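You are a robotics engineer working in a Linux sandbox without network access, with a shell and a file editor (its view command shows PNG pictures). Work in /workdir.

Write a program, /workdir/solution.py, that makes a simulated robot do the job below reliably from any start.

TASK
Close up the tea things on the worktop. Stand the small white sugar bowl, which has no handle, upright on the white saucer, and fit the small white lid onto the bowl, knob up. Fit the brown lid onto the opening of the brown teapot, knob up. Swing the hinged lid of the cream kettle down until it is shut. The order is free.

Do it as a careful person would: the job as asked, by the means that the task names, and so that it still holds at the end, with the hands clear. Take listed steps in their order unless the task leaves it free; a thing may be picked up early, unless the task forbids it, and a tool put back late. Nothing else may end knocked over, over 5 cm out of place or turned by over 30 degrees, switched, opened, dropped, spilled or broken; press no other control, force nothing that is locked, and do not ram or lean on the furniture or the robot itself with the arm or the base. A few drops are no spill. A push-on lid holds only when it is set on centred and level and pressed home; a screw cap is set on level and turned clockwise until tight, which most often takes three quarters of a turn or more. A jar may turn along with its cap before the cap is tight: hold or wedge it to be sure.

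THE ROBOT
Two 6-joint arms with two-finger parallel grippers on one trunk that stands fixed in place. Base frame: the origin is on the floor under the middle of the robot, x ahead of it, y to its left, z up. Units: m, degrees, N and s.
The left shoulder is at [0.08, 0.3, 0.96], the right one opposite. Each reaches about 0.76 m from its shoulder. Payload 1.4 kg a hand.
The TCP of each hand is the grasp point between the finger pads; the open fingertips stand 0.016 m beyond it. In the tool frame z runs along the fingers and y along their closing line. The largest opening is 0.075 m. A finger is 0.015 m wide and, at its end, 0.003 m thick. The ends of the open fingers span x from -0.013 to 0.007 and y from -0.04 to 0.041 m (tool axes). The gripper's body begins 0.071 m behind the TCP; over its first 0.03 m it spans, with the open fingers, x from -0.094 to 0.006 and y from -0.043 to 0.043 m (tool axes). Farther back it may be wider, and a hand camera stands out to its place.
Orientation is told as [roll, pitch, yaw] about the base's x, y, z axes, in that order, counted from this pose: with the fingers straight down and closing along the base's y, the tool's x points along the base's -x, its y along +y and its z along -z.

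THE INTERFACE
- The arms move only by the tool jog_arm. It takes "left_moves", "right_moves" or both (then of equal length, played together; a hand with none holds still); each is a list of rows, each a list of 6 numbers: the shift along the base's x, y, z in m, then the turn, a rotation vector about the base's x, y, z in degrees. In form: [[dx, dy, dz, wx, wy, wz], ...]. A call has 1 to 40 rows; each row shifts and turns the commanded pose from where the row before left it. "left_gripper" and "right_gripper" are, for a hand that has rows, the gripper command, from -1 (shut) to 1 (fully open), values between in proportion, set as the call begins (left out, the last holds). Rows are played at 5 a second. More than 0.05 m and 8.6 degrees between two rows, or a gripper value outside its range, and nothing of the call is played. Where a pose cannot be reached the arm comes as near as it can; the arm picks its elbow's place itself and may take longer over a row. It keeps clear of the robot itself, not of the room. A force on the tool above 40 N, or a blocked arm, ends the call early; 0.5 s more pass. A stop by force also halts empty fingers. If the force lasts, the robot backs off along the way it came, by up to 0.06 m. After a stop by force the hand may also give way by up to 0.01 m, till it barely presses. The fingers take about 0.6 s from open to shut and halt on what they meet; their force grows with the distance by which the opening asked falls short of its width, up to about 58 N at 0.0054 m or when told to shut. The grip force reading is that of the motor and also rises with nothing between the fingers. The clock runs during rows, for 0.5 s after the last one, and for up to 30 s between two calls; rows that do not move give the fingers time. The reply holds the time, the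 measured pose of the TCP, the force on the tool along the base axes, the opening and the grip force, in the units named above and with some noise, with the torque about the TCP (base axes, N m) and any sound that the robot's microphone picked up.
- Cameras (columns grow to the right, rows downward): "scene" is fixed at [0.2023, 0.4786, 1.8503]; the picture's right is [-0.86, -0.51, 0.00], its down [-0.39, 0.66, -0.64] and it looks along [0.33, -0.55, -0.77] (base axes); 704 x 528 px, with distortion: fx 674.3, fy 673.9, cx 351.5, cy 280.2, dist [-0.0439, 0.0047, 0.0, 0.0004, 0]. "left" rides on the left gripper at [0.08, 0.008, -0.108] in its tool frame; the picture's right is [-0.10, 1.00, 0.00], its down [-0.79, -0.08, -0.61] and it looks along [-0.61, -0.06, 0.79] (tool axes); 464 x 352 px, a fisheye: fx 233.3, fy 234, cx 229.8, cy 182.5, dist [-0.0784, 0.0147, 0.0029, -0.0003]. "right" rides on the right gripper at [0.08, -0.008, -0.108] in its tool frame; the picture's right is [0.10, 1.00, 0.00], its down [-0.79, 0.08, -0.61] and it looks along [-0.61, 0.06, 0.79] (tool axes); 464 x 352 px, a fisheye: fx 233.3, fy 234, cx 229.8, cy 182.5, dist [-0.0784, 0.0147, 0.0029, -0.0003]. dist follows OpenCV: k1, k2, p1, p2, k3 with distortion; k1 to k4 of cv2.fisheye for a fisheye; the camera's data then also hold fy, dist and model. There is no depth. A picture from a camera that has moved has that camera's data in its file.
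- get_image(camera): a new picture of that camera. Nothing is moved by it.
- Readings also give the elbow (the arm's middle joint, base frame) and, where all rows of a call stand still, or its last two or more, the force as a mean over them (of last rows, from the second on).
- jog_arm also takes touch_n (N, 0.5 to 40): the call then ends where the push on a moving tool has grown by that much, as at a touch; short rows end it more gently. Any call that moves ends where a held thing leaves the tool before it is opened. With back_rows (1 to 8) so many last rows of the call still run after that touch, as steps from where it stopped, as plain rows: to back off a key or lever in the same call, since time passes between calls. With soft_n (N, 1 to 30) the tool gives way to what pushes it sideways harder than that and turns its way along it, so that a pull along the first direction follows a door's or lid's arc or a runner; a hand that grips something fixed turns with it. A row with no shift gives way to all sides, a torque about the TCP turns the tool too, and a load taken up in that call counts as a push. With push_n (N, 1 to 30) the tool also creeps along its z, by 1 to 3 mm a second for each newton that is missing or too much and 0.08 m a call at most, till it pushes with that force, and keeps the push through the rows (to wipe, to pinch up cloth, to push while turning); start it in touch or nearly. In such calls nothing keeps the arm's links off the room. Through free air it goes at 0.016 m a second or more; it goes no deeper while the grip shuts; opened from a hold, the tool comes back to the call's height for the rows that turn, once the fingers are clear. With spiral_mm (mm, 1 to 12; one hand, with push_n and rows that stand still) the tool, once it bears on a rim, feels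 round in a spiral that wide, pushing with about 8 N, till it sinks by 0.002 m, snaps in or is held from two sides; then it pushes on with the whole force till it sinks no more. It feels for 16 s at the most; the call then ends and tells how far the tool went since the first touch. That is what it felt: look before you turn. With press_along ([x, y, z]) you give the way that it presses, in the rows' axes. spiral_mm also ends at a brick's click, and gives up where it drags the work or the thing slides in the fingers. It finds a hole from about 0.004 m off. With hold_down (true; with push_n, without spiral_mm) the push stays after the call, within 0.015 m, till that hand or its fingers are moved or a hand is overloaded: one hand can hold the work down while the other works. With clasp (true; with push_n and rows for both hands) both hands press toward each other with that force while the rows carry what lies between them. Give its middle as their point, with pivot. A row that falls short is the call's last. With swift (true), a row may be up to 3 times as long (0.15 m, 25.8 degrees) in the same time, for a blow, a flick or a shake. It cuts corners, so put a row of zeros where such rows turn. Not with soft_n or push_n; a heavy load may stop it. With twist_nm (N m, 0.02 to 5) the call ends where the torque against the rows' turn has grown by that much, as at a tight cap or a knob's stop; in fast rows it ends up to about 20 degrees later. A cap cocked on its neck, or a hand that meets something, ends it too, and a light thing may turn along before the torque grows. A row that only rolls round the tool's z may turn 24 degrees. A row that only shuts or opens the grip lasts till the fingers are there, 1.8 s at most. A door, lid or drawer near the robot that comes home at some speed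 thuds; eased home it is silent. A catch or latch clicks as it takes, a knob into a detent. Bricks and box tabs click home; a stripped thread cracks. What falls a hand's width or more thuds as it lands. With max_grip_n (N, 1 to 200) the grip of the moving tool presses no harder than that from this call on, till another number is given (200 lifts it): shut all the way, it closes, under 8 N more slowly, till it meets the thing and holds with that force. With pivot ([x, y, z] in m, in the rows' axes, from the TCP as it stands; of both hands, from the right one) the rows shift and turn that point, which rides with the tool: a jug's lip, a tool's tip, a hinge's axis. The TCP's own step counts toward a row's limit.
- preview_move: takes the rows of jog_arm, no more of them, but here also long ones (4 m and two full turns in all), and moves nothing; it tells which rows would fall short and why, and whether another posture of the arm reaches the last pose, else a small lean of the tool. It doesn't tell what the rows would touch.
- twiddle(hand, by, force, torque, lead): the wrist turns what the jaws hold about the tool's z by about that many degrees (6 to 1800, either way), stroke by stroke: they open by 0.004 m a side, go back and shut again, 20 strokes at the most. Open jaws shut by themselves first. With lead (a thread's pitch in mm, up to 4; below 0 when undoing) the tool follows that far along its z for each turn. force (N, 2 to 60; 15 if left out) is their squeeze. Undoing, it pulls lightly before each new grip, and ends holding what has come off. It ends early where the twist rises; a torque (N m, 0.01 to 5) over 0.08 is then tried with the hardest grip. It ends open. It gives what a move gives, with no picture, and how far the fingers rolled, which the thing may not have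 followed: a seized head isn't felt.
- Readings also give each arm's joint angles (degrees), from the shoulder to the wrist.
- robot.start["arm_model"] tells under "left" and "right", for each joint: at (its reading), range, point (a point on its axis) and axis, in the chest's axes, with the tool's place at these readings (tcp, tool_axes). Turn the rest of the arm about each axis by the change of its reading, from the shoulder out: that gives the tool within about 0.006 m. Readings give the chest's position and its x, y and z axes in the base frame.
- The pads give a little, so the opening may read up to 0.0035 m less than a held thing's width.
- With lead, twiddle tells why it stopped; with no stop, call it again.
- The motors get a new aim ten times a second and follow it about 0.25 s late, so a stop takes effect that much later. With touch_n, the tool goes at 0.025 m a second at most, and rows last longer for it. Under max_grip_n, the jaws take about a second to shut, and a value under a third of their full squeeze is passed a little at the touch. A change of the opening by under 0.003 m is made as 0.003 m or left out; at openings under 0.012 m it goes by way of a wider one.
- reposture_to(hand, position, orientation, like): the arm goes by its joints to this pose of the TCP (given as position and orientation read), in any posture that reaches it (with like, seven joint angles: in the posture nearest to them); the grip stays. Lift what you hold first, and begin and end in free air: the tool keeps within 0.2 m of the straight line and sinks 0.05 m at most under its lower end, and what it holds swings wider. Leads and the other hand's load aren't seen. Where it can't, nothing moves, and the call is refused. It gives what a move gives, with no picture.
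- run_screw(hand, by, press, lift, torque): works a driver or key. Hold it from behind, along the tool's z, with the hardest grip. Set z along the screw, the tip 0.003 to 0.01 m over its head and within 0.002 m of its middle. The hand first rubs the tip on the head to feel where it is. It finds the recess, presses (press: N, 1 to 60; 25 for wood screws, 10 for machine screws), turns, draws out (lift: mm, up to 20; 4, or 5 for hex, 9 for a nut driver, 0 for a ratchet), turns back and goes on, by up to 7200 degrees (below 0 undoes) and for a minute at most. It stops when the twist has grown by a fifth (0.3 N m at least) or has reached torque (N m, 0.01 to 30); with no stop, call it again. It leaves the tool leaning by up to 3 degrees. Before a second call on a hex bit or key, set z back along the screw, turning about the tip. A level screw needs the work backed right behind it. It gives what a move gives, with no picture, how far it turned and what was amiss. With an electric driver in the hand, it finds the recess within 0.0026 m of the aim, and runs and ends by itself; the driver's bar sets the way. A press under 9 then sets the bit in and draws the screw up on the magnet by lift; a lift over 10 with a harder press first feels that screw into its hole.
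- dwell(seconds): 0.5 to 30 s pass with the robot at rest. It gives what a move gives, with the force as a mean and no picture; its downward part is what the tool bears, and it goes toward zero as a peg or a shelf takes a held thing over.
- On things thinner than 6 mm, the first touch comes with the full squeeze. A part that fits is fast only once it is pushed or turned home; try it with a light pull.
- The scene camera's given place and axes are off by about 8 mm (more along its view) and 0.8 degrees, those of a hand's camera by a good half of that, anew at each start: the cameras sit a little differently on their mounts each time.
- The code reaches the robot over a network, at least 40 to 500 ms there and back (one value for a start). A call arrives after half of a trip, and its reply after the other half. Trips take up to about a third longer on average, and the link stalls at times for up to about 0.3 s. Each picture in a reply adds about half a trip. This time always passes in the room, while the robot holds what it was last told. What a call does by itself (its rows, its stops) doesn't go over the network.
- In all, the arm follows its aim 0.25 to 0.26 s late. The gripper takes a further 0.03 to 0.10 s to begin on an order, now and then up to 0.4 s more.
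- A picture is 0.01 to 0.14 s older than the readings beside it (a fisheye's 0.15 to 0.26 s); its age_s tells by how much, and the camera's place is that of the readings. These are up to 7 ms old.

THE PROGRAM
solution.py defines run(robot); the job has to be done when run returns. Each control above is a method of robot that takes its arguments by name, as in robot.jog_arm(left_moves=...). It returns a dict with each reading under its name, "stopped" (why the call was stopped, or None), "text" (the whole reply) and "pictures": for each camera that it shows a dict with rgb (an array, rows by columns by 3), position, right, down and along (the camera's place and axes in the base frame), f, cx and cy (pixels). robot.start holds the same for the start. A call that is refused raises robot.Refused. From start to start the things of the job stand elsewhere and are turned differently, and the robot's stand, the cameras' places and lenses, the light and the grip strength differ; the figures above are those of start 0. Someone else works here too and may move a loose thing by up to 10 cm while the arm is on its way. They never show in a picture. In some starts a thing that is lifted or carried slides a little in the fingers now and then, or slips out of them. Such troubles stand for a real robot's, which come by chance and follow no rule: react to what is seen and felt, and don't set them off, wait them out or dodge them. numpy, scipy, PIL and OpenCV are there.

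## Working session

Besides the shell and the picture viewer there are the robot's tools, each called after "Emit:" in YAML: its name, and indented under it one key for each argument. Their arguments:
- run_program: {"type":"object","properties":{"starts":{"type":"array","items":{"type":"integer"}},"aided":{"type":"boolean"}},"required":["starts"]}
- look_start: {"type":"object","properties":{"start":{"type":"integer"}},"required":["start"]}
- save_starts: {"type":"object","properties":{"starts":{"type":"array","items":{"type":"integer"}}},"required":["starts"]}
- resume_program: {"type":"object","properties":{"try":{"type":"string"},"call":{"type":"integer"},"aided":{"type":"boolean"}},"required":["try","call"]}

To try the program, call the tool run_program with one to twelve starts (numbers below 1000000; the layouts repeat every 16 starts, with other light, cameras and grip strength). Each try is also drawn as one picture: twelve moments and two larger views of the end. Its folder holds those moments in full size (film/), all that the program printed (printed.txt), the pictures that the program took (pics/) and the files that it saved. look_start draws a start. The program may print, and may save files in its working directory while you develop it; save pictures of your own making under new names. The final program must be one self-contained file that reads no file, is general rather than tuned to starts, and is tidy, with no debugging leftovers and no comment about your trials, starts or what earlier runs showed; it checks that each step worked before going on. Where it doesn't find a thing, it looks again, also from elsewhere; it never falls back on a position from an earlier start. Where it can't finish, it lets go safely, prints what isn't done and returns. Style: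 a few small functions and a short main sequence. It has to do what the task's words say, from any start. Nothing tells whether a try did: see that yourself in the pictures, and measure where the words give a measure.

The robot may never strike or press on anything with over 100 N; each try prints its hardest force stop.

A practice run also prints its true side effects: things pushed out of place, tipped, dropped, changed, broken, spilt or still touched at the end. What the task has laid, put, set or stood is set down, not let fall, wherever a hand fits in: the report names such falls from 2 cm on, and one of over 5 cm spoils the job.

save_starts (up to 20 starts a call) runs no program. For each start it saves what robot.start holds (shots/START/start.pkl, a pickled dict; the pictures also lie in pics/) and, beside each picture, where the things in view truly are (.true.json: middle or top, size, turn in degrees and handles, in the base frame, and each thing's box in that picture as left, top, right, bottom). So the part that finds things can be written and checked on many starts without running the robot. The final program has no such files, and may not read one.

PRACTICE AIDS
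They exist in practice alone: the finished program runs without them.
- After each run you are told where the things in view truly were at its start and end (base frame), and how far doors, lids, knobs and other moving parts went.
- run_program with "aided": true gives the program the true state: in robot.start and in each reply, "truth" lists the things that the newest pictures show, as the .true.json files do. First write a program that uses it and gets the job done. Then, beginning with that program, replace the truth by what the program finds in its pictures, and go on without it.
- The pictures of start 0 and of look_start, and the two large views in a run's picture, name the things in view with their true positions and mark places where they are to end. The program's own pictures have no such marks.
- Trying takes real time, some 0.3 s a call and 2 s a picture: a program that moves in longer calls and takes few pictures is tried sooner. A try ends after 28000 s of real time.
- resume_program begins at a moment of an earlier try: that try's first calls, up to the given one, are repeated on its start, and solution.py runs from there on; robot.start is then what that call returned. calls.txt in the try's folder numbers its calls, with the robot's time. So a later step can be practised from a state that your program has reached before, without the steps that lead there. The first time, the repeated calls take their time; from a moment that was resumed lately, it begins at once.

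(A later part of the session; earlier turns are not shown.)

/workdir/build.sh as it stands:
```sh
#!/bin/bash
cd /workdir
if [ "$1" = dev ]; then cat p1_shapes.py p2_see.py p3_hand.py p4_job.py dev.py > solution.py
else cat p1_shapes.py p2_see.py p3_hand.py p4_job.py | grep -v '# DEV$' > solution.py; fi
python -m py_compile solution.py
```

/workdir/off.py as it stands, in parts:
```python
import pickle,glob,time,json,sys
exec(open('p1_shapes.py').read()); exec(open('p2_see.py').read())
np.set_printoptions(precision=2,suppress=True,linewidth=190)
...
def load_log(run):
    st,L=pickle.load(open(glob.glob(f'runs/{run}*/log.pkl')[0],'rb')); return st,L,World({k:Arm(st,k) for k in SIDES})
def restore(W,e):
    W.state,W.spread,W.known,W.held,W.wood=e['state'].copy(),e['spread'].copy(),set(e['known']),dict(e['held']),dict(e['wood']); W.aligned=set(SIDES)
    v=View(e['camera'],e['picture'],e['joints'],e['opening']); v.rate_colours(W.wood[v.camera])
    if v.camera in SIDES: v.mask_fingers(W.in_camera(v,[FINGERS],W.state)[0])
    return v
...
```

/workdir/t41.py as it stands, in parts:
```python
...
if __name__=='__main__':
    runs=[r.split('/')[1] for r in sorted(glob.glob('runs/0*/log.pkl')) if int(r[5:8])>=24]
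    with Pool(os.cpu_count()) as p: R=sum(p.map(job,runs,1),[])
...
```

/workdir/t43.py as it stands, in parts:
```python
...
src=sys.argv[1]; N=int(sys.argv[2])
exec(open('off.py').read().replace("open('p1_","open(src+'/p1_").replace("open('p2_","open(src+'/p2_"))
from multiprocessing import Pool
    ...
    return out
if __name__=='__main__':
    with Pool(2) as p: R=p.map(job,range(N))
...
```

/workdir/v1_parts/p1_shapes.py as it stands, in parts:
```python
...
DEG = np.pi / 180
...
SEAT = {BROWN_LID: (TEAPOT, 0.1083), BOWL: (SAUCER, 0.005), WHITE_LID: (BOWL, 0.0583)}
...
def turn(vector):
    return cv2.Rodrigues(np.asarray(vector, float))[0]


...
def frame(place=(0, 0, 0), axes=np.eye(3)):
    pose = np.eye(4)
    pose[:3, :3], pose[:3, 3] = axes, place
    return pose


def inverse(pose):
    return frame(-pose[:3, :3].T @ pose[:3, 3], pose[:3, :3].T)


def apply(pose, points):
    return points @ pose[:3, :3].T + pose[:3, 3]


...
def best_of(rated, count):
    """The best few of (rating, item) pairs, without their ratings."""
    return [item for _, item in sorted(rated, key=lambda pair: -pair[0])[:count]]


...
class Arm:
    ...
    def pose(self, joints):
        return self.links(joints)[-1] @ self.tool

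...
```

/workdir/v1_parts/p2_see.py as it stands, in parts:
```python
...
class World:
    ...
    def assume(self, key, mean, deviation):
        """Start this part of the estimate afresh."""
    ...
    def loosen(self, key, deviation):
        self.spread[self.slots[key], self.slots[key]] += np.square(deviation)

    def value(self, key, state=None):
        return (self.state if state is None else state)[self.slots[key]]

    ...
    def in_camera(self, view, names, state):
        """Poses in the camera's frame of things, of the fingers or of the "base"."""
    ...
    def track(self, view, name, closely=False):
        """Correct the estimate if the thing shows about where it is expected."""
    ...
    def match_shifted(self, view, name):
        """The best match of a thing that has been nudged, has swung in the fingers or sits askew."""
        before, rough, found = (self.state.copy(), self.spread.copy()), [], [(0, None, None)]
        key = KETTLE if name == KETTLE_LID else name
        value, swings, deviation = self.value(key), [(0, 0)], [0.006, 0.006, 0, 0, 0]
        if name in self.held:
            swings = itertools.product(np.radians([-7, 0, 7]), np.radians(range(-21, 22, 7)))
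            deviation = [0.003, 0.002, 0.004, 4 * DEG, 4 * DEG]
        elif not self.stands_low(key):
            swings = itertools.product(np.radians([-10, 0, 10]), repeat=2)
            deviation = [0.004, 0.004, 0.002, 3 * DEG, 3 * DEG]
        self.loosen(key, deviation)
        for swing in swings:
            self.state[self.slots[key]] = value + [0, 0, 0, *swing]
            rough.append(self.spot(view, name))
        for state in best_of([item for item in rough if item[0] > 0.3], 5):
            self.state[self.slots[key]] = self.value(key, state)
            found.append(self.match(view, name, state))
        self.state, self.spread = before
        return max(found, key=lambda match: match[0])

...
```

```bash
cd /workdir && python - <<'EOF'
s=open('p2_see.py').read()
old='''        for state in best_of([item for item in rough if item[0] > 0.3], 5):
            self.state[self.slots[key]] = self.value(key, state)
'''
new='''        starts = best_of([item for item in rough if item[0] > 0.3], 5)
        if name in self.held:
            # A rough match can mislead, so the thing is also tried as last seen and as gripped.
            starts += [before[0], before[0].copy()]
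            starts[-1][self.slots[key]] = 0
        for state in starts:
            self.state[self.slots[key]] = self.value(key, state)
'''
assert old in s
open('p2_see.py','w').write(s.replace(old,new))
EOF
export OMP_NUM_THREADS=1; python t42.py . ; python t43.py . 200; python t41.py . first 20
```

```text
107 q0.51 [ 7.8  -0.74] -13.0 || 111 [41, 85] -0.0 -1.0 | 114 [86, 0] -0.0 -1.0 | 117 [89, 0] -1.0 -1.0 | 120 [88, 0] -1.0 -0.0 | 123 [90, 0] -1.0 -1.0 | 127 [90, 0] -1.0 -1.0 | 
107 q0.49 [ 7.59 -0.72] -15.0 || 111 [41, 85] -0.0 -1.0 | 114 [86, 0] -0.0 -1.0 | 117 [88, 0] -1.0 -1.0 | 120 [88, 0] -1.0 -1.0 | 123 [90, 0] -1.0 -1.0 | 127 [90, 0] -1.0 -1.0 | 
107 q0.52 [12.32  0.17] 17.0 || 111 [43, 85] -0.0 -1.0 | 114 [86, 0] -1.0 -1.0 | 117 [88, 0] -1.0 -1.0 | 120 [89, 0] -1.0 -0.0 | 123 [90, 0] -1.0 -1.0 | 127 [90, 0] -1.0 -1.0 | 
107 q0.46 [ 1.74 -1.19] 22.0 || 111 [39, 84] -1.0 -1.0 | 114 [86, 0] -1.0 -1.0 | 117 [88, 0] -1.0 -1.0 | 120 [88, 0] -1.0 -0.0 | 123 [89, 0] -1.0 -1.0 | 127 [90, 0] -1.0 -1.0 | 
107 q0.28 [-7.71  0.06] -20.0 || 111 [0, 86] -0.0 -1.0 | 114 [86, 0] -0.0 -1.0 | 117 [88, 0] -1.0 -1.0 | 120 [88, 0] -1.0 -0.0 | 123 [90, 0] -1.0 -1.0 | 127 [90, 0] -1.0 -1.0 | 
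107 q0.63 [ 9.95 -3.76] 2.0 || 111 [67, 86] -0.0 -1.0 | 114 [86, 0] -0.0 -1.0 | 117 [89, 0] -0.0 -1.0 | 120 [88, 0] -1.0 -0.0 | 123 [90, 0] -1.0 -1.0 | 127 [90, 0] -1.0 -1.0 | 
right at once 200 of 200  still wrong at 123: 0
[(85, -1, -1)]
[(85, -1, -1)]
[(86, -1, -1)]
[(84, -1, -1)]
[(82, -1, -1)]
[(84, -1, -1)]
[(85, -1, -1)]
[(84, 0, -1)]
[(86, -1, -1)]
[(84, -1, -1)]
[(84, -1, -1)]
[(84, -1, -1)]
brown lid 720 bad 61 tilt>9: 0 unseen 0
    ('026_start16', 18) 20 d 1.5 tilt 6.2 [0.67, 0.81, 0.0]
    ('028_start37', 43) 20 d 5.0 tilt 7.7 [0.34, 0.39, 0.73]
    ('031_start19', 40) 20 d 3.8 tilt 3.6 [0.53, 0.37, 0.9]
    ('029_start26', 39) 1 d 3.0 tilt 2.7 [0.44, 0.77, 0.0]
sugar bowl 640 bad 2 tilt>9: 1 unseen 0
    ('026_start16', 44) 2 d 6.4 tilt 15.7 [0.49, 0.47, 0.63]
white lid 780 bad 0 tilt>9: 0 unseen 0
```

```bash
cd /workdir && cat > t44.py <<'EOF'
# Monte Carlo: the thing has truly slid in the fingers; is it right after the next looks?
import sys,os,copy,collections
src=sys.argv[1]; N=int(sys.argv[2])
exec(open('off.py').read().replace("open('p1_","open(src+'/p1_").replace("open('p2_","open(src+'/p2_"))
from multiprocessing import Pool
def job(run):
    st,L,W=load_log(run); out=[]; rng=np.random.default_rng(2)
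    for i,e in enumerate(L):
        for n,h in e['held'].items():
            if h[0]!=e['camera'] or n in L[i-1]['held']: continue
            seq=[x for x in L[i+1:i+5] if n in x['held'] and x['camera']==h[0] and n in x['seen']]
            if len(seq)<4: continue
            views=[restore(W,x) for x in seq]; ref=W.pose(n); sl=W.slots[n]; mid=np.array([0,0,.01])
            cam=W.in_camera(views[-1],[n],W.state)[0]
            for k in range(N):
                restore(W,seq[-1]); x=rng.normal(0,1,5)*[.003,.0005,.003,1.5*DEG,6*DEG]
                W.held[n]=(h[0],h[1],inverse(frame(x[:3],turn([*x[3:],0])))@inverse(h[1])@ref)
                W.assume(n,np.zeros(5),[5e-4]*3+[DEG]*2); hist=[]
                for v in views:
                    W.loosen(n,[5e-4]*3+[DEG]*2); ok=W.track(v,n,True); P=W.in_camera(v,[n],W.state)[0]
                    hist.append((round(np.linalg.norm(apply(P,mid)-apply(cam,mid))*1000),round(np.degrees(np.arccos(min(1,P[:3,2]@cam[:3,2])))),int(100*max(y or 0 for y in W.note[1:]))))
                out.append((run,i,n,hist,np.round(x*[1e3,1e3,1e3,1/DEG,1/DEG]).astype(int).tolist()))
    return out
if __name__=='__main__':
    runs=[r.split('/')[1] for r in sorted(glob.glob('runs/0*/log.pkl')) if int(r[5:8])>=24]
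    with Pool(2) as p: R=sum(p.map(job,runs,1),[])
    for n in SEAT:
        A=[r for r in R if r[2]==n]; bad=lambda h:h[0]>3 or h[1]>5
        print(n,len(A),'wrong after look 1..4:',[sum(bad(r[3][k]) for r in A) for k in range(4)])
        for r in [r for r in A if bad(r[3][-1])][:7]: print('   ',r[0],r[1],r[3],r[4])
EOF
export OMP_NUM_THREADS=1; time python t44.py v1_parts 4; python t44.py . 4
```

```text
brown lid 132 wrong after look 1..4: [13, 1, 1, 1]
    029_start26 39 [(8, 9, 54), (8, 9, 52), (8, 9, 56), (8, 9, 57)] [2, 1, -5, -3, -9]
sugar bowl 120 wrong after look 1..4: [1, 0, 0, 0]
white lid 136 wrong after look 1..4: [0, 0, 0, 0]
brown lid 132 wrong after look 1..4: [11, 1, 1, 1]
    029_start26 39 [(8, 9, 54), (8, 9, 52), (8, 9, 56), (8, 9, 57)] [2, 1, -5, -3, -9]
sugar bowl 120 wrong after look 1..4: [1, 0, 0, 0]
white lid 136 wrong after look 1..4: [0, 0, 0, 0]
real	1m31.998s
user	2m58.572s
sys	0m1.306s
```

```bash
cd /workdir && python - <<'EOF'
s=open('p2_see.py').read()
old='''            # A rough match can mislead, so the thing is also tried as last seen and as gripped.
            starts += [before[0], before[0].copy()]
            starts[-1][self.slots[key]] = 0
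'''
new='''            # Rough matches can mislead, so it is also tried as last seen and as it was gripped.
            gripped = before[0].copy()
            gripped[self.slots[key]] = 0
            starts += [before[0], gripped]
'''
assert old in s
open('p2_see.py','w').write(s.replace(old,new))
EOF
OMP_NUM_THREADS=1 python t43.py . 30 | head -1; ./build.sh && cp solution.py final_v2.py.txt && diff final_v1.py.txt solution.py; md5sum solution.py; grep -n 'DEV\|open(\|pickle\|truth' solution.py
```

```text
right at once 30 of 30  still wrong at 123: 0
613c613,619
<         for state in best_of([item for item in rough if item[0] > 0.3], 5):
---
>         starts = best_of([item for item in rough if item[0] > 0.3], 5)
>         if name in self.held:
>             # Rough matches can mislead, so it is also tried as last seen and as it was gripped.
>             gripped = before[0].copy()
>             gripped[self.slots[key]] = 0
>             starts += [before[0], gripped]
>         for state in starts:
0386e61bd601407c8e776f3be4216f0f  solution.py
```

Emit:
run_program:
  starts: [1024,1025,1026,1027,1028,1029,1030,1031]

```text
start 1024: the program ran to its end; ended at 472 s after 267 calls; force stops 0; side effects: none; picture: runs/035_start1024/film.png
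truly, at the start (base frame, m): sugar bowl middle [0.6, 0.063, 0.942], turned -93.0 degrees; saucer middle [0.439, -0.069, 0.919], turned -172.0 degrees; sugar bowl lid middle [0.467, 0.079, 0.928], turned 0.0 degrees; teapot lid middle [0.441, -0.226, 0.93], turned 0.0 degrees; teapot middle [0.62, -0.154, 0.969], turned 90.0 degrees; kettle lid middle [0.749, 0.103, 1.166], turned to 81.8 degrees (shut 0.0, open 82.0); sponge middle [0.528, 0.19, 0.926]; top pantry counter drawer middle [0.625, -0.119, 0.778], slid to 0.0 (shut 0.0, open 0.475); second pantry counter drawer middle [0.625, -0.119, 0.634], slid to 0.0 (shut 0.0, open 0.475)
truly, at the end (base frame, m): sugar bowl middle [0.442, -0.072, 0.947], turned -106.0 degrees; saucer middle [0.439, -0.069, 0.919], turned -172.0 degrees; sugar bowl lid middle [0.442, -0.072, 0.991], turned -14.0 degrees; teapot lid middle [0.617, -0.151, 1.039], turned 2.0 degrees; teapot middle [0.62, -0.154, 0.969], turned 90.0 degrees; kettle lid middle [0.751, 0.054, 1.109], turned to -0.0 degrees (shut 0.0, open 82.0)
truly, parts that move: kettle lid turns from 0 (shut) to 82 (open) degrees: 81.8 at the start, 0 to 81.8 on the way, -0 at the end; top pantry counter drawer slides from 0 (shut) to 475 (open) mm: 0 at the start, 0 to 0 on the way, 0 at the end; second pantry counter drawer slides from 0 (shut) to 475 (open) mm: 0 at the start, 0 to 0 on the way, 0 at the end; kettle switch turns from 0 (shut) to 14 (open) degrees: 0 at the start, 0 to 0 on the way, 0 at the end
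All done.

start 1025: the program ran to its end; ended at 576 s after 275 calls; force stops 0; side effects: none; picture: runs/035_start1025/film.png
truly, at the start (base frame, m): sugar bowl middle [0.55, 0.08, 0.942], turned 90.0 degrees; saucer middle [0.4, -0.098, 0.919], turned -28.0 degrees; sugar bowl lid middle [0.361, 0.118, 0.928], turned 98.0 degrees; teapot lid middle [0.443, -0.309, 0.93], turned 25.0 degrees; teapot middle [0.632, -0.261, 0.969], turned -71.0 degrees; kettle lid middle [0.699, 0.103, 1.166], turned to 81.8 degrees (shut 0.0, open 82.0); top pantry counter drawer middle [0.575, -0.119, 0.778], slid to 0.0 (shut 0.0, open 0.475); sponge middle [0.478, 0.19, 0.926]; mug middle [0.85, -0.182, 0.957], turned 90.0 degrees; kettle middle [0.7, 0.081, 1.008], turned 90.0 degrees; second pantry counter drawer middle [0.575, -0.119, 0.634], slid to 0.0 (shut 0.0, open 0.475)
truly, at the end (base frame, m): sugar bowl middle [0.4, -0.098, 0.947], turned 74.0 degrees; saucer middle [0.4, -0.098, 0.919], turned -28.0 degrees; sugar bowl lid middle [0.401, -0.097, 0.991], turned 68.0 degrees; teapot lid middle [0.632, -0.263, 1.039], turned 29.0 degrees; teapot middle [0.632, -0.261, 0.969], turned -71.0 degrees; kettle lid middle [0.697, 0.054, 1.109], turned to -0.0 degrees (shut 0.0, open 82.0); sponge middle [0.478, 0.19, 0.926]
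truly, parts that move: kettle lid turns from 0 (shut) to 82 (open) degrees: 81.8 at the start, 0 to 81.8 on the way, -0 at the end; top pantry counter drawer slides from 0 (shut) to 475 (open) mm: 0 at the start, 0 to 0 on the way, 0 at the end; second pantry counter drawer slides from 0 (shut) to 475 (open) mm: 0 at the start, 0 to 0 on the way, 0 at the end; kettle switch turns from 0 (shut) to 14 (open) degrees: 0 at the start, 0 to 0 on the way, 0 at the end
All done.

start 1026: the program ran to its end; ended at 448 s after 258 calls; force stops 0; side effects: none; picture: runs/035_start1026/film.png
truly, at the start (base frame, m): sugar bowl middle [0.562, 0.058, 0.942], turned -3.0 degrees; saucer middle [0.4, -0.072, 0.919], turned -1.0 degrees; sugar bowl lid middle [0.361, 0.067, 0.928], turned -13.0 degrees; teapot lid middle [0.393, -0.251, 0.93], turned -173.0 degrees; teapot middle [0.674, -0.196, 0.969], turned -92.0 degrees; kettle lid middle [0.699, 0.103, 1.166], turned to 81.8 degrees (shut 0.0, open 82.0); sponge middle [0.478, 0.19, 0.926]; top pantry counter drawer middle [0.575, -0.119, 0.778], slid to 0.0 (shut 0.0, open 0.475); mug middle [0.85, -0.182, 0.957], turned 90.0 degrees; kettle middle [0.7, 0.081, 1.008], turned 90.0 degrees; second pantry counter drawer middle [0.575, -0.119, 0.634], slid to 0.0 (shut 0.0, open 0.475)
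truly, at the end (base frame, m): sugar bowl middle [0.399, -0.073, 0.947], turned -12.0 degrees; saucer middle [0.4, -0.072, 0.919], turned -1.0 degrees; sugar bowl lid middle [0.398, -0.073, 0.991], turned -30.0 degrees; teapot lid middle [0.673, -0.199, 1.039], turned -173.0 degrees; teapot middle [0.674, -0.196, 0.969], turned -92.0 degrees; kettle lid middle [0.699, 0.053, 1.109], turned to -0.0 degrees (shut 0.0, open 82.0); sponge middle [0.478, 0.19, 0.926]
truly, parts that move: kettle lid turns from 0 (shut) to 82 (open) degrees: 81.8 at the start, 0 to 81.8 on the way, -0 at the end; top pantry counter drawer slides from 0 (shut) to 475 (open) mm: 0 at the start, 0 to 0 on the way, 0 at the end; second pantry counter drawer slides from 0 (shut) to 475 (open) mm: 0 at the start, 0 to 0 on the way, 0 at the end; kettle switch turns from 0 (shut) to 14 (open) degrees: 0 at the start, 0 to 0 on the way, 0 at the end
All done.

start 1027: the program ran to its end; ended at 447 s after 257 calls; force stops 0; side effects: none; picture: runs/035_start1027/film.png
truly, at the start (base frame, m): sugar bowl middle [0.55, 0.08, 0.942], turned 90.0 degrees; saucer middle [0.401, -0.092, 0.919], turned 114.0 degrees; sugar bowl lid middle [0.371, 0.143, 0.928], turned 105.0 degrees; teapot lid middle [0.386, -0.287, 0.93], turned -63.0 degrees; teapot middle [0.615, -0.253, 0.969], turned 106.0 degrees; kettle lid middle [0.699, 0.103, 1.166], turned to 81.8 degrees (shut 0.0, open 82.0); top pantry counter drawer middle [0.575, -0.119, 0.778], slid to 0.0 (shut 0.0, open 0.475); sponge middle [0.478, 0.19, 0.926]; mug middle [0.85, -0.182, 0.957], turned 90.0 degrees; kettle middle [0.7, 0.081, 1.008], turned 90.0 degrees; second pantry counter drawer middle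 [0.575, -0.119, 0.634], slid to 0.0 (shut 0.0, open 0.475)
truly, at the end (base frame, m): sugar bowl middle [0.399, -0.091, 0.947], turned 74.0 degrees; saucer middle [0.401, -0.092, 0.919], turned 114.0 degrees; sugar bowl lid middle [0.399, -0.092, 0.991], turned 82.0 degrees; teapot lid middle [0.614, -0.249, 1.039], turned -61.0 degrees; teapot middle [0.615, -0.253, 0.969], turned 106.0 degrees; kettle lid middle [0.698, 0.053, 1.109], turned to -0.0 degrees (shut 0.0, open 82.0); sponge middle [0.478, 0.19, 0.926]
truly, parts that move: kettle lid turns from 0 (shut) to 82 (open) degrees: 81.8 at the start, 0 to 81.8 on the way, -0 at the end; top pantry counter drawer slides from 0 (shut) to 475 (open) mm: 0 at the start, 0 to 0 on the way, 0 at the end; second pantry counter drawer slides from 0 (shut) to 475 (open) mm: 0 at the start, 0 to 0 on the way, 0 at the end; kettle switch turns from 0 (shut) to 14 (open) degrees: 0 at the start, 0 to 0 on the way, 0 at the end
All done.

start 1028: the program ran to its end; ended at 514 s after 287 calls; force stops 0; side effects: none; picture: runs/035_start1028/film.png
truly, at the start (base frame, m): sugar bowl middle [0.56, 0.038, 0.942], turned -84.0 degrees; saucer middle [0.394, -0.146, 0.919], turned -150.0 degrees; sugar bowl lid middle [0.365, 0.173, 0.928], turned 99.0 degrees; teapot lid middle [0.449, -0.37, 0.93], turned -126.0 degrees; teapot middle [0.686, -0.235, 0.969], turned 75.0 degrees; kettle lid middle [0.699, 0.103, 1.166], turned to 81.8 degrees (shut 0.0, open 82.0); sponge middle [0.478, 0.19, 0.926]; top pantry counter drawer middle [0.575, -0.119, 0.778], slid to 0.0 (shut 0.0, open 0.475); mug middle [0.85, -0.182, 0.957], turned 90.0 degrees; kettle middle [0.7, 0.081, 1.008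], turned 90.0 degrees; second pantry counter drawer middle [0.575, -0.119, 0.634], slid to 0.0 (shut 0.0, open 0.475)
truly, at the end (base frame, m): sugar bowl middle [0.393, -0.148, 0.947], turned -90.0 degrees; saucer middle [0.394, -0.146, 0.919], turned -150.0 degrees; sugar bowl lid middle [0.392, -0.149, 0.991], turned 68.0 degrees; teapot lid middle [0.686, -0.232, 1.039], turned -108.0 degrees; teapot middle [0.687, -0.235, 0.969], turned 75.0 degrees; kettle lid middle [0.698, 0.054, 1.109], turned to -0.0 degrees (shut 0.0, open 82.0); sponge middle [0.478, 0.19, 0.926]
truly, parts that move: kettle lid turns from 0 (shut) to 82 (open) degrees: 81.8 at the start, 0 to 81.8 on the way, -0 at the end; top pantry counter drawer slides from 0 (shut) to 475 (open) mm: 0 at the start, 0 to 0 on the way, 0 at the end; second pantry counter drawer slides from 0 (shut) to 475 (open) mm: 0 at the start, 0 to 0 on the way, 0 at the end; kettle switch turns from 0 (shut) to 14 (open) degrees: 0 at the start, 0 to 0 on the way, 0 at the end
All done.

start 1029: the program ran to its end; ended at 491 s after 278 calls; force stops 0; side effects: none; picture: runs/035_start1029/film.png
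truly, at the start (base frame, m): sugar bowl middle [0.55, -0.02, 0.942], turned 90.0 degrees; saucer middle [0.405, -0.185, 0.919], turned 12.0 degrees; sugar bowl lid middle [0.43, -0.03, 0.928], turned 90.0 degrees; teapot lid middle [0.429, -0.471, 0.93], turned 132.0 degrees; teapot middle [0.657, -0.306, 0.969], turned 139.0 degrees; kettle lid middle [0.699, 0.003, 1.166], turned to 81.8 degrees (shut 0.0, open 82.0); sponge middle [0.478, 0.09, 0.926]
truly, at the end (base frame, m): sugar bowl middle [0.407, -0.184, 0.947], turned 72.0 degrees; saucer middle [0.405, -0.185, 0.919], turned 12.0 degrees; sugar bowl lid middle [0.409, -0.184, 0.991], turned 72.0 degrees; teapot lid middle [0.655, -0.303, 1.039], turned 156.0 degrees; teapot middle [0.657, -0.306, 0.969], turned 140.0 degrees; kettle lid middle [0.709, -0.049, 1.109], turned to -0.0 degrees (shut 0.0, open 82.0); top pantry counter drawer middle [0.575, -0.219, 0.778], slid to 0.0 (shut 0.0, open 0.475)
truly, parts that move: kettle lid turns from 0 (shut) to 82 (open) degrees: 81.8 at the start, 0 to 81.8 on the way, -0 at the end; top pantry counter drawer slides from 0 (shut) to 475 (open) mm: 0 at the start, 0 to 0 on the way, 0 at the end; kettle switch turns from 0 (shut) to 14 (open) degrees: 0 at the start, 0 to 0 on the way, 0 at the end; second pantry counter drawer slides from 0 (shut) to 475 (open) mm: 0 at the start, 0 to 0 on the way, 0 at the end
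All done.

start 1030: the program ran to its end; ended at 457 s after 256 calls; force stops 0; side effects: none; picture: runs/035_start1030/film.png
truly, at the start (base frame, m): sugar bowl middle [0.55, 0.08, 0.942], turned 90.0 degrees; saucer middle [0.42, -0.06, 0.919], turned 90.0 degrees; sugar bowl lid middle [0.406, 0.084, 0.928], turned -87.0 degrees; teapot lid middle [0.405, -0.222, 0.93], turned 170.0 degrees; teapot middle [0.652, -0.227, 0.969], turned 104.0 degrees; kettle lid middle [0.699, 0.103, 1.166], turned to 81.8 degrees (shut 0.0, open 82.0); top pantry counter drawer middle [0.575, -0.119, 0.778], slid to 0.0 (shut 0.0, open 0.475); sponge middle [0.478, 0.19, 0.926]; mug middle [0.85, -0.182, 0.957], turned 90.0 degrees; kettle middle [0.7, 0.081, 1.008], turned 90.0 degrees; second pantry counter drawer middle [0.575, -0.119, 0.634], slid to 0.0 (shut 0.0, open 0.475)
truly, at the end (base frame, m): sugar bowl middle [0.421, -0.06, 0.947], turned 77.0 degrees; saucer middle [0.42, -0.06, 0.919], turned 90.0 degrees; sugar bowl lid middle [0.421, -0.061, 0.991], turned -100.0 degrees; teapot lid middle [0.651, -0.225, 1.039], turned 165.0 degrees; teapot middle [0.652, -0.227, 0.969], turned 104.0 degrees; kettle lid middle [0.697, 0.054, 1.109], turned to -0.0 degrees (shut 0.0, open 82.0); sponge middle [0.478, 0.19, 0.926]
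truly, parts that move: kettle lid turns from 0 (shut) to 82 (open) degrees: 81.8 at the start, 0 to 81.8 on the way, -0 at the end; top pantry counter drawer slides from 0 (shut) to 475 (open) mm: 0 at the start, 0 to 0 on the way, 0 at the end; second pantry counter drawer slides from 0 (shut) to 475 (open) mm: 0 at the start, 0 to 0 on the way, 0 at the end; kettle switch turns from 0 (shut) to 14 (open) degrees: 0 at the start, 0 to 0 on the way, 0 at the end
All done.

start 1031: the program ran to its end; ended at 463 s after 248 calls; force stops 0; side effects: none; picture: runs/035_start1031/film.png
truly, at the start (base frame, m): sugar bowl middle [0.55, 0.08, 0.942], turned 90.0 degrees; saucer middle [0.387, -0.002, 0.919], turned -13.0 degrees; sugar bowl lid middle [0.369, 0.134, 0.928], turned -90.0 degrees; teapot lid middle [0.424, -0.222, 0.93], turned 17.0 degrees; teapot middle [0.59, -0.197, 0.969], turned -94.0 degrees; kettle lid middle [0.699, 0.103, 1.166], turned to 81.8 degrees (shut 0.0, open 82.0); sponge middle [0.478, 0.19, 0.926]; top pantry counter drawer middle [0.575, -0.119, 0.778], slid to 0.0 (shut 0.0, open 0.475); mug middle [0.85, -0.182, 0.957], turned 90.0 degrees; kettle middle [0.7, 0.081, 1.008], turned 90.0 degrees; second pantry counter drawer middle [0.575, -0.119, 0.634], slid to 0.0 (shut 0.0, open 0.475)
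truly, at the end (base frame, m): sugar bowl middle [0.386, -0.003, 0.947], turned 80.0 degrees; saucer middle [0.387, -0.002, 0.919], turned -13.0 degrees; sugar bowl lid middle [0.387, -0.004, 0.991], turned -105.0 degrees; teapot lid middle [0.589, -0.204, 1.039], turned 16.0 degrees; teapot middle [0.59, -0.197, 0.969], turned -94.0 degrees; kettle lid middle [0.699, 0.053, 1.109], turned to -0.0 degrees (shut 0.0, open 82.0); sponge middle [0.478, 0.19, 0.926]
truly, parts that move: kettle lid turns from 0 (shut) to 82 (open) degrees: 81.8 at the start, 0 to 81.8 on the way, -0 at the end; top pantry counter drawer slides from 0 (shut) to 475 (open) mm: 0 at the start, 0 to 0 on the way, 0 at the end; second pantry counter drawer slides from 0 (shut) to 475 (open) mm: 0 at the start, 0 to 0 on the way, 0 at the end; kettle switch turns from 0 (shut) to 14 (open) degrees: 0 at the start, 0 to 0 on the way, 0 at the end
All done.
```

```bash
cd /workdir; python ends.py 035
```

```text
(no output)
```

View /workdir/v/a.png

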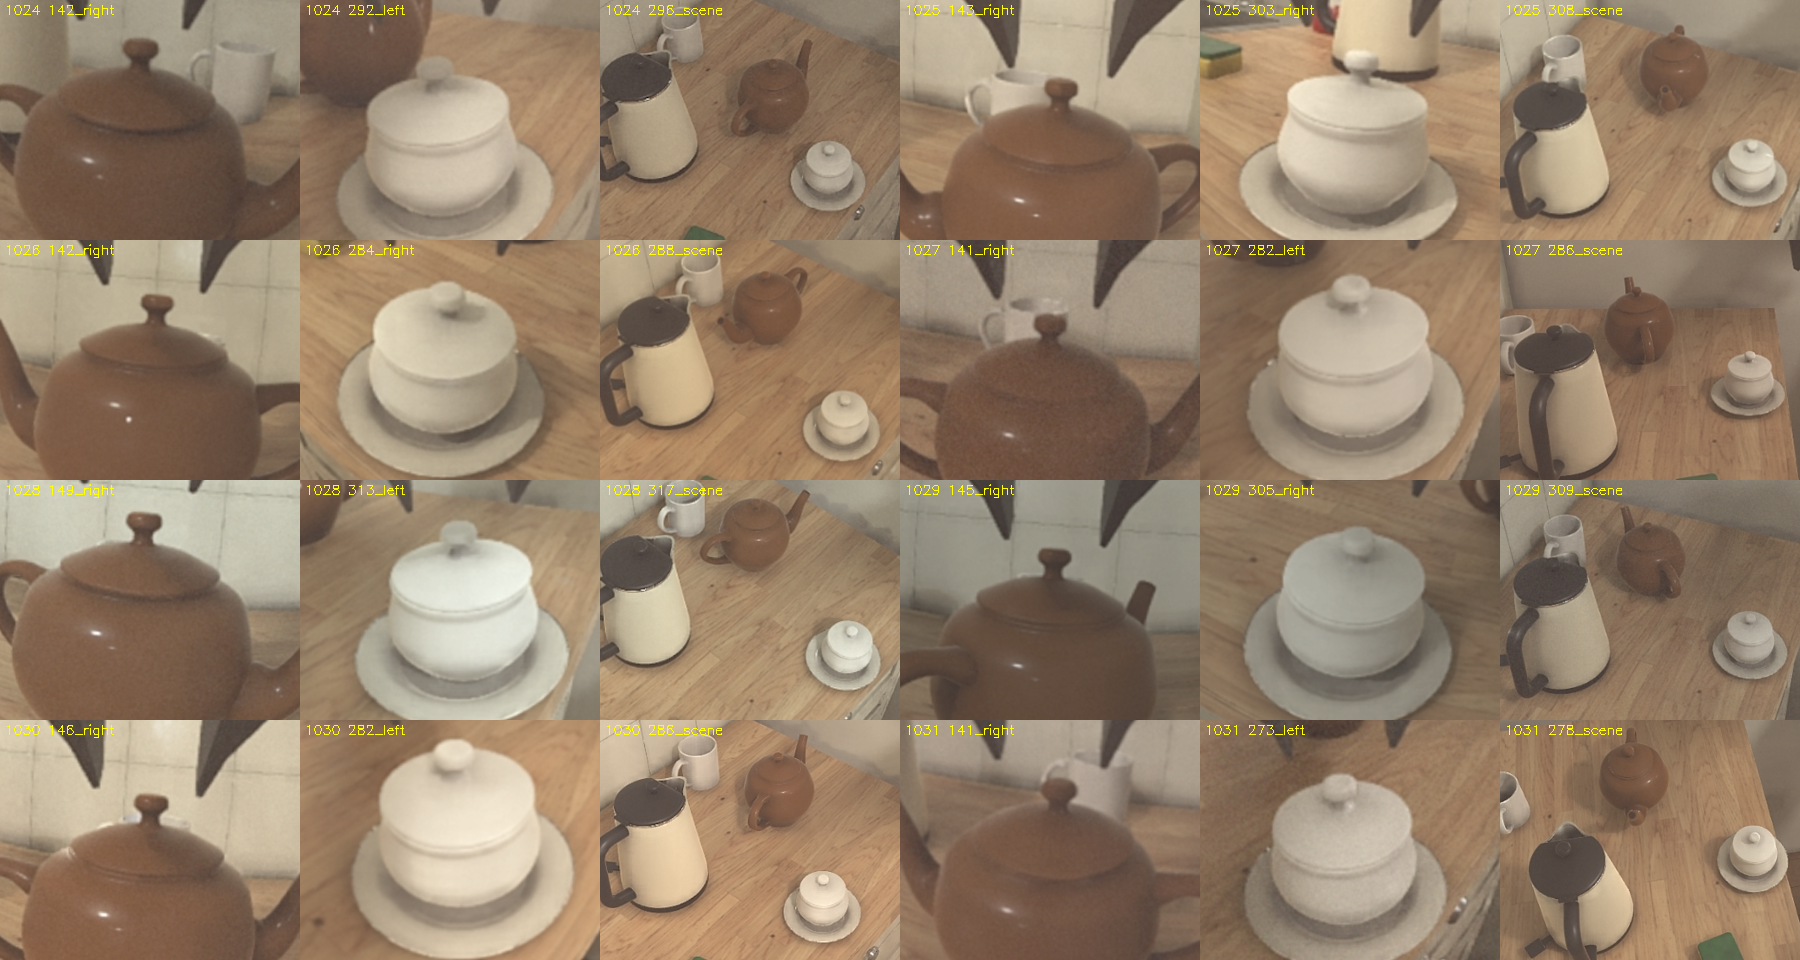

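Emit:
run_program:
  starts: [1032,1033,1034,1035,1036,1037,1038,1039]

```text
start 1032: the program ran to its end; ended at 484 s after 267 calls; force stops 0; side effects: none; picture: runs/036_start1032/film.png
truly, at the start (base frame, m): sugar bowl middle [0.55, 0.08, 0.942], turned 90.0 degrees; saucer middle [0.401, -0.1, 0.919], turned -2.0 degrees; sugar bowl lid middle [0.449, 0.04, 0.928], turned 180.0 degrees; teapot lid middle [0.399, -0.254, 0.93], turned -43.0 degrees; teapot middle [0.645, -0.182, 0.969], turned -154.0 degrees; kettle lid middle [0.699, 0.103, 1.166], turned to 81.8 degrees (shut 0.0, open 82.0); sponge middle [0.478, 0.19, 0.926]; top pantry counter drawer middle [0.575, -0.119, 0.778], slid to 0.0 (shut 0.0, open 0.475); mug middle [0.85, -0.182, 0.957], turned 90.0 degrees; kettle middle [0.7, 0.081, 1.008], turned 90.0 degrees; second pantry counter drawer middle [0.575, -0.119, 0.634], slid to 0.0 (shut 0.0, open 0.475)
truly, at the end (base frame, m): sugar bowl middle [0.402, -0.102, 0.947], turned 77.0 degrees; saucer middle [0.401, -0.1, 0.919], turned -2.0 degrees; sugar bowl lid middle [0.403, -0.101, 0.991], turned 164.0 degrees; teapot lid middle [0.644, -0.182, 1.039], turned -39.0 degrees; teapot middle [0.645, -0.182, 0.969], turned -154.0 degrees; kettle lid middle [0.698, 0.054, 1.109], turned to -0.0 degrees (shut 0.0, open 82.0); sponge middle [0.478, 0.19, 0.926]
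truly, parts that move: kettle lid turns from 0 (shut) to 82 (open) degrees: 81.8 at the start, 0 to 81.8 on the way, -0 at the end; top pantry counter drawer slides from 0 (shut) to 475 (open) mm: 0 at the start, 0 to 0 on the way, 0 at the end; second pantry counter drawer slides from 0 (shut) to 475 (open) mm: 0 at the start, 0 to 0 on the way, 0 at the end; kettle switch turns from 0 (shut) to 14 (open) degrees: 0 at the start, 0 to 0 on the way, 0 at the end
All done.

start 1033: the program ran to its end; ended at 475 s after 264 calls; force stops 0; side effects: none; picture: runs/036_start1033/film.png
truly, at the start (base frame, m): sugar bowl middle [0.557, 0.001, 0.942], turned -88.0 degrees; saucer middle [0.402, -0.112, 0.919], turned -11.0 degrees; sugar bowl lid middle [0.43, 0.02, 0.928], turned 90.0 degrees; teapot lid middle [0.413, -0.332, 0.93], turned 119.0 degrees; teapot middle [0.633, -0.236, 0.969], turned 109.0 degrees; kettle lid middle [0.699, 0.053, 1.166], turned to 81.8 degrees (shut 0.0, open 82.0); top pantry counter drawer middle [0.575, -0.169, 0.778], slid to 0.0 (shut 0.0, open 0.475); mug middle [0.85, -0.232, 0.957], turned 90.0 degrees; kettle middle [0.7, 0.031, 1.008], turned 90.0 degrees; sponge middle [0.478, 0.14, 0.926]; second pantry counter drawer middle [0.575, -0.169, 0.634], slid to 0.0 (shut 0.0, open 0.475)
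truly, at the end (base frame, m): sugar bowl middle [0.401, -0.114, 0.947], turned -89.0 degrees; saucer middle [0.402, -0.112, 0.919], turned -11.0 degrees; sugar bowl lid middle [0.402, -0.114, 0.991], turned 77.0 degrees; teapot lid middle [0.631, -0.234, 1.039], turned 130.0 degrees; teapot middle [0.633, -0.236, 0.969], turned 109.0 degrees; kettle lid middle [0.697, 0.004, 1.109], turned to -0.0 degrees (shut 0.0, open 82.0); sponge middle [0.478, 0.14, 0.926]
truly, parts that move: kettle lid turns from 0 (shut) to 82 (open) degrees: 81.8 at the start, 0 to 81.8 on the way, -0 at the end; top pantry counter drawer slides from 0 (shut) to 475 (open) mm: 0 at the start, 0 to 0 on the way, 0 at the end; second pantry counter drawer slides from 0 (shut) to 475 (open) mm: 0 at the start, 0 to 0 on the way, 0 at the end; kettle switch turns from 0 (shut) to 14 (open) degrees: 0 at the start, 0 to 0 on the way, 0 at the end
All done.

start 1034: the program ran to its end; ended at 602 s after 330 calls; force stops 0; side effects: none; picture: runs/036_start1034/film.png
truly, at the start (base frame, m): sugar bowl middle [0.548, 0.057, 0.942], turned -14.0 degrees; saucer middle [0.401, -0.062, 0.919], turned -95.0 degrees; sugar bowl lid middle [0.43, 0.07, 0.928], turned 90.0 degrees; teapot lid middle [0.368, -0.227, 0.93], turned -96.0 degrees; teapot middle [0.665, -0.217, 0.969], turned -54.0 degrees; kettle lid middle [0.699, 0.103, 1.166], turned to 81.8 degrees (shut 0.0, open 82.0); sponge middle [0.478, 0.19, 0.926]; top pantry counter drawer middle [0.575, -0.119, 0.778], slid to 0.0 (shut 0.0, open 0.475); mug middle [0.85, -0.182, 0.957], turned 90.0 degrees; kettle middle [0.7, 0.081, 1.008], turned 90.0 degrees; second pantry counter drawer middle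 [0.575, -0.119, 0.634], slid to 0.0 (shut 0.0, open 0.475)
truly, at the end (base frame, m): sugar bowl middle [0.4, -0.062, 0.947], turned -14.0 degrees; saucer middle [0.401, -0.062, 0.919], turned -95.0 degrees; sugar bowl lid middle [0.4, -0.063, 0.991], turned 75.0 degrees; teapot lid middle [0.67, -0.219, 1.039], turned -98.0 degrees; teapot middle [0.665, -0.217, 0.969], turned -53.0 degrees; kettle lid middle [0.698, 0.054, 1.109], turned to -0.0 degrees (shut 0.0, open 82.0); sponge middle [0.478, 0.19, 0.926]
truly, parts that move: kettle lid turns from 0 (shut) to 82 (open) degrees: 81.8 at the start, 0 to 81.8 on the way, -0 at the end; top pantry counter drawer slides from 0 (shut) to 475 (open) mm: 0 at the start, 0 to 0 on the way, 0 at the end; second pantry counter drawer slides from 0 (shut) to 475 (open) mm: 0 at the start, 0 to 0 on the way, 0 at the end; kettle switch turns from 0 (shut) to 14 (open) degrees: 0 at the start, 0 to 0 on the way, 0 at the end
All done.

start 1035: the program ran to its end; ended at 540 s after 311 calls; force stops 0; side effects: none; picture: runs/036_start1035/film.png
truly, at the start (base frame, m): sugar bowl middle [0.6, 0.08, 0.942], turned 90.0 degrees; saucer middle [0.47, -0.06, 0.919], turned 90.0 degrees; sugar bowl lid middle [0.415, 0.177, 0.928], turned -21.0 degrees; teapot lid middle [0.42, -0.259, 0.93], turned -157.0 degrees; teapot middle [0.644, -0.254, 0.969], turned -174.0 degrees; kettle lid middle [0.749, 0.103, 1.166], turned to 81.8 degrees (shut 0.0, open 82.0); sponge middle [0.528, 0.19, 0.926]; top pantry counter drawer middle [0.625, -0.119, 0.778], slid to 0.0 (shut 0.0, open 0.475); second pantry counter drawer middle [0.625, -0.119, 0.634], slid to 0.0 (shut 0.0, open 0.475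)
truly, at the end (base frame, m): sugar bowl middle [0.47, -0.061, 0.947], turned 43.0 degrees; saucer middle [0.47, -0.06, 0.919], turned 90.0 degrees; sugar bowl lid middle [0.471, -0.061, 0.991], turned -43.0 degrees; teapot lid middle [0.643, -0.254, 1.039], turned -161.0 degrees; teapot middle [0.644, -0.254, 0.969], turned -174.0 degrees; kettle lid middle [0.749, 0.054, 1.109], turned to -0.0 degrees (shut 0.0, open 82.0); sponge middle [0.528, 0.19, 0.926]
truly, parts that move: kettle lid turns from 0 (shut) to 82 (open) degrees: 81.8 at the start, 0 to 81.8 on the way, -0 at the end; top pantry counter drawer slides from 0 (shut) to 475 (open) mm: 0 at the start, 0 to 0 on the way, 0 at the end; second pantry counter drawer slides from 0 (shut) to 475 (open) mm: 0 at the start, 0 to 0 on the way, 0 at the end; kettle switch turns from 0 (shut) to 14 (open) degrees: 0 at the start, 0 to 0 on the way, 0 at the end
Setback in put_on: stopped in row 9 (left hand): the held thing left the tool; the commanded pose is now the measured one
All done.

start 1036: the program ran to its end; ended at 481 s after 262 calls; force stops 0; side effects: none; picture: runs/036_start1036/film.png
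truly, at the start (base frame, m): sugar bowl middle [0.55, 0.08, 0.942], turned 90.0 degrees; saucer middle [0.397, -0.087, 0.919], turned -111.0 degrees; sugar bowl lid middle [0.379, 0.124, 0.928], turned 84.0 degrees; teapot lid middle [0.37, -0.292, 0.93], turned -69.0 degrees; teapot middle [0.653, -0.269, 0.969], turned -173.0 degrees; kettle lid middle [0.699, 0.103, 1.166], turned to 81.8 degrees (shut 0.0, open 82.0); top pantry counter drawer middle [0.575, -0.119, 0.778], slid to 0.0 (shut 0.0, open 0.475); sponge middle [0.478, 0.19, 0.926]; mug middle [0.85, -0.182, 0.957], turned 90.0 degrees; kettle middle [0.7, 0.081, 1.008], turned 90.0 degrees
truly, at the end (base frame, m): sugar bowl middle [0.397, -0.086, 0.947], turned 73.0 degrees; saucer middle [0.397, -0.087, 0.919], turned -111.0 degrees; sugar bowl lid middle [0.398, -0.086, 0.991], turned 63.0 degrees; teapot lid middle [0.65, -0.268, 1.039], turned -70.0 degrees; teapot middle [0.653, -0.269, 0.969], turned -173.0 degrees; kettle lid middle [0.698, 0.054, 1.109], turned to -0.0 degrees (shut 0.0, open 82.0); sponge middle [0.478, 0.19, 0.926]
truly, parts that move: kettle lid turns from 0 (shut) to 82 (open) degrees: 81.8 at the start, -0 to 81.8 on the way, -0 at the end; top pantry counter drawer slides from 0 (shut) to 475 (open) mm: 0 at the start, 0 to 0 on the way, 0 at the end; kettle switch turns from 0 (shut) to 14 (open) degrees: 0 at the start, 0 to 0 on the way, 0 at the end; second pantry counter drawer slides from 0 (shut) to 475 (open) mm: 0 at the start, 0 to 0 on the way, 0 at the end
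All done.

start 1037: the program ran to its end; ended at 542 s after 273 calls; force stops 0; side effects: none; picture: runs/036_start1037/film.png
truly, at the start (base frame, m): sugar bowl middle [0.546, -0.02, 0.942], turned 75.0 degrees; saucer middle [0.401, -0.06, 0.919], turned -172.0 degrees; sugar bowl lid middle [0.37, 0.111, 0.928], turned -31.0 degrees; teapot lid middle [0.394, -0.245, 0.93], turned 174.0 degrees; teapot middle [0.655, -0.258, 0.969], turned 164.0 degrees; kettle lid middle [0.699, 0.103, 1.166], turned to 81.8 degrees (shut 0.0, open 82.0); top pantry counter drawer middle [0.575, -0.119, 0.778], slid to 0.0 (shut 0.0, open 0.475); sponge middle [0.478, 0.19, 0.926]; mug middle [0.85, -0.182, 0.957], turned 90.0 degrees; kettle middle [0.7, 0.081, 1.008], turned 90.0 degrees
truly, at the end (base frame, m): sugar bowl middle [0.402, -0.058, 0.947], turned 73.0 degrees; saucer middle [0.401, -0.06, 0.919], turned -172.0 degrees; sugar bowl lid middle [0.402, -0.058, 0.991], turned -47.0 degrees; teapot lid middle [0.652, -0.26, 1.039], turned 169.0 degrees; teapot middle [0.655, -0.258, 0.969], turned 164.0 degrees; kettle lid middle [0.699, 0.053, 1.109], turned to -0.0 degrees (shut 0.0, open 82.0); sponge middle [0.478, 0.19, 0.926]
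truly, parts that move: kettle lid turns from 0 (shut) to 82 (open) degrees: 81.8 at the start, 0 to 81.8 on the way, -0 at the end; top pantry counter drawer slides from 0 (shut) to 475 (open) mm: 0 at the start, 0 to 0 on the way, 0 at the end; kettle switch turns from 0 (shut) to 14 (open) degrees: 0 at the start, 0 to 0 on the way, 0 at the end; second pantry counter drawer slides from 0 (shut) to 475 (open) mm: 0 at the start, 0 to 0 on the way, 0 at the end
All done.

start 1038: the program ran to its end; ended at 455 s after 257 calls; force stops 0; side effects: none; picture: runs/036_start1038/film.png
truly, at the start (base frame, m): sugar bowl middle [0.531, -0.024, 0.942], turned -91.0 degrees; saucer middle [0.408, -0.194, 0.919], turned 14.0 degrees; sugar bowl lid middle [0.43, -0.03, 0.928], turned 90.0 degrees; teapot lid middle [0.369, -0.443, 0.93], turned 21.0 degrees; teapot middle [0.668, -0.348, 0.969], turned -56.0 degrees; kettle lid middle [0.699, 0.003, 1.166], turned to 81.8 degrees (shut 0.0, open 82.0); sponge middle [0.478, 0.09, 0.926]
truly, at the end (base frame, m): sugar bowl middle [0.408, -0.195, 0.947], turned -112.0 degrees; saucer middle [0.408, -0.194, 0.919], turned 14.0 degrees; sugar bowl lid middle [0.409, -0.196, 0.991], turned 70.0 degrees; teapot lid middle [0.672, -0.351, 1.039], turned 41.0 degrees; teapot middle [0.668, -0.348, 0.969], turned -56.0 degrees; kettle lid middle [0.696, -0.045, 1.109], turned to -0.0 degrees (shut 0.0, open 82.0); top pantry counter drawer middle [0.575, -0.219, 0.778], slid to 0.0 (shut 0.0, open 0.475)
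truly, parts that move: kettle lid turns from 0 (shut) to 82 (open) degrees: 81.8 at the start, 0 to 81.8 on the way, -0 at the end; top pantry counter drawer slides from 0 (shut) to 475 (open) mm: 0 at the start, 0 to 0 on the way, 0 at the end; kettle switch turns from 0 (shut) to 14 (open) degrees: 0 at the start, 0 to 0 on the way, 0 at the end; second pantry counter drawer slides from 0 (shut) to 475 (open) mm: 0 at the start, 0 to 0 on the way, 0 at the end
All done.

start 1039: the program ran to its end; ended at 534 s after 289 calls; force stops 0; side effects: none; picture: runs/036_start1039/film.png
truly, at the start (base frame, m): sugar bowl middle [0.55, 0.08, 0.942], turned 90.0 degrees; saucer middle [0.4, -0.086, 0.919], turned 5.0 degrees; sugar bowl lid middle [0.446, 0.067, 0.928], turned -4.0 degrees; teapot lid middle [0.371, -0.291, 0.93], turned -41.0 degrees; teapot middle [0.646, -0.153, 0.969], turned -161.0 degrees; kettle lid middle [0.699, 0.103, 1.166], turned to 81.8 degrees (shut 0.0, open 82.0); top pantry counter drawer middle [0.575, -0.119, 0.778], slid to 0.0 (shut 0.0, open 0.475); mug middle [0.85, -0.182, 0.957], turned 90.0 degrees; sponge middle [0.478, 0.19, 0.926]; kettle middle [0.7, 0.081, 1.008], turned 90.0 degrees; second pantry counter drawer middle [0.575, -0.119, 0.634], slid to 0.0 (shut 0.0, open 0.475)
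truly, at the end (base frame, m): sugar bowl middle [0.399, -0.087, 0.947], turned 77.0 degrees; saucer middle [0.4, -0.086, 0.919], turned 5.0 degrees; sugar bowl lid middle [0.399, -0.087, 0.991], turned -21.0 degrees; teapot lid middle [0.64, -0.154, 1.039], turned -28.0 degrees; teapot middle [0.646, -0.152, 0.969], turned -162.0 degrees; kettle lid middle [0.706, 0.046, 1.109], turned to -0.0 degrees (shut 0.0, open 82.0); sponge middle [0.478, 0.19, 0.926]
truly, parts that move: kettle lid turns from 0 (shut) to 82 (open) degrees: 81.8 at the start, 0 to 81.8 on the way, -0 at the end; top pantry counter drawer slides from 0 (shut) to 475 (open) mm: 0 at the start, 0 to 0 on the way, 0 at the end; second pantry counter drawer slides from 0 (shut) to 475 (open) mm: 0 at the start, 0 to 0 on the way, 0 at the end; kettle switch turns from 0 (shut) to 14 (open) degrees: 0 at the start, 0 to 0 on the way, 0 at the end
Setback in shut_kettle: the kettle's lid has not clicked
All done.
```

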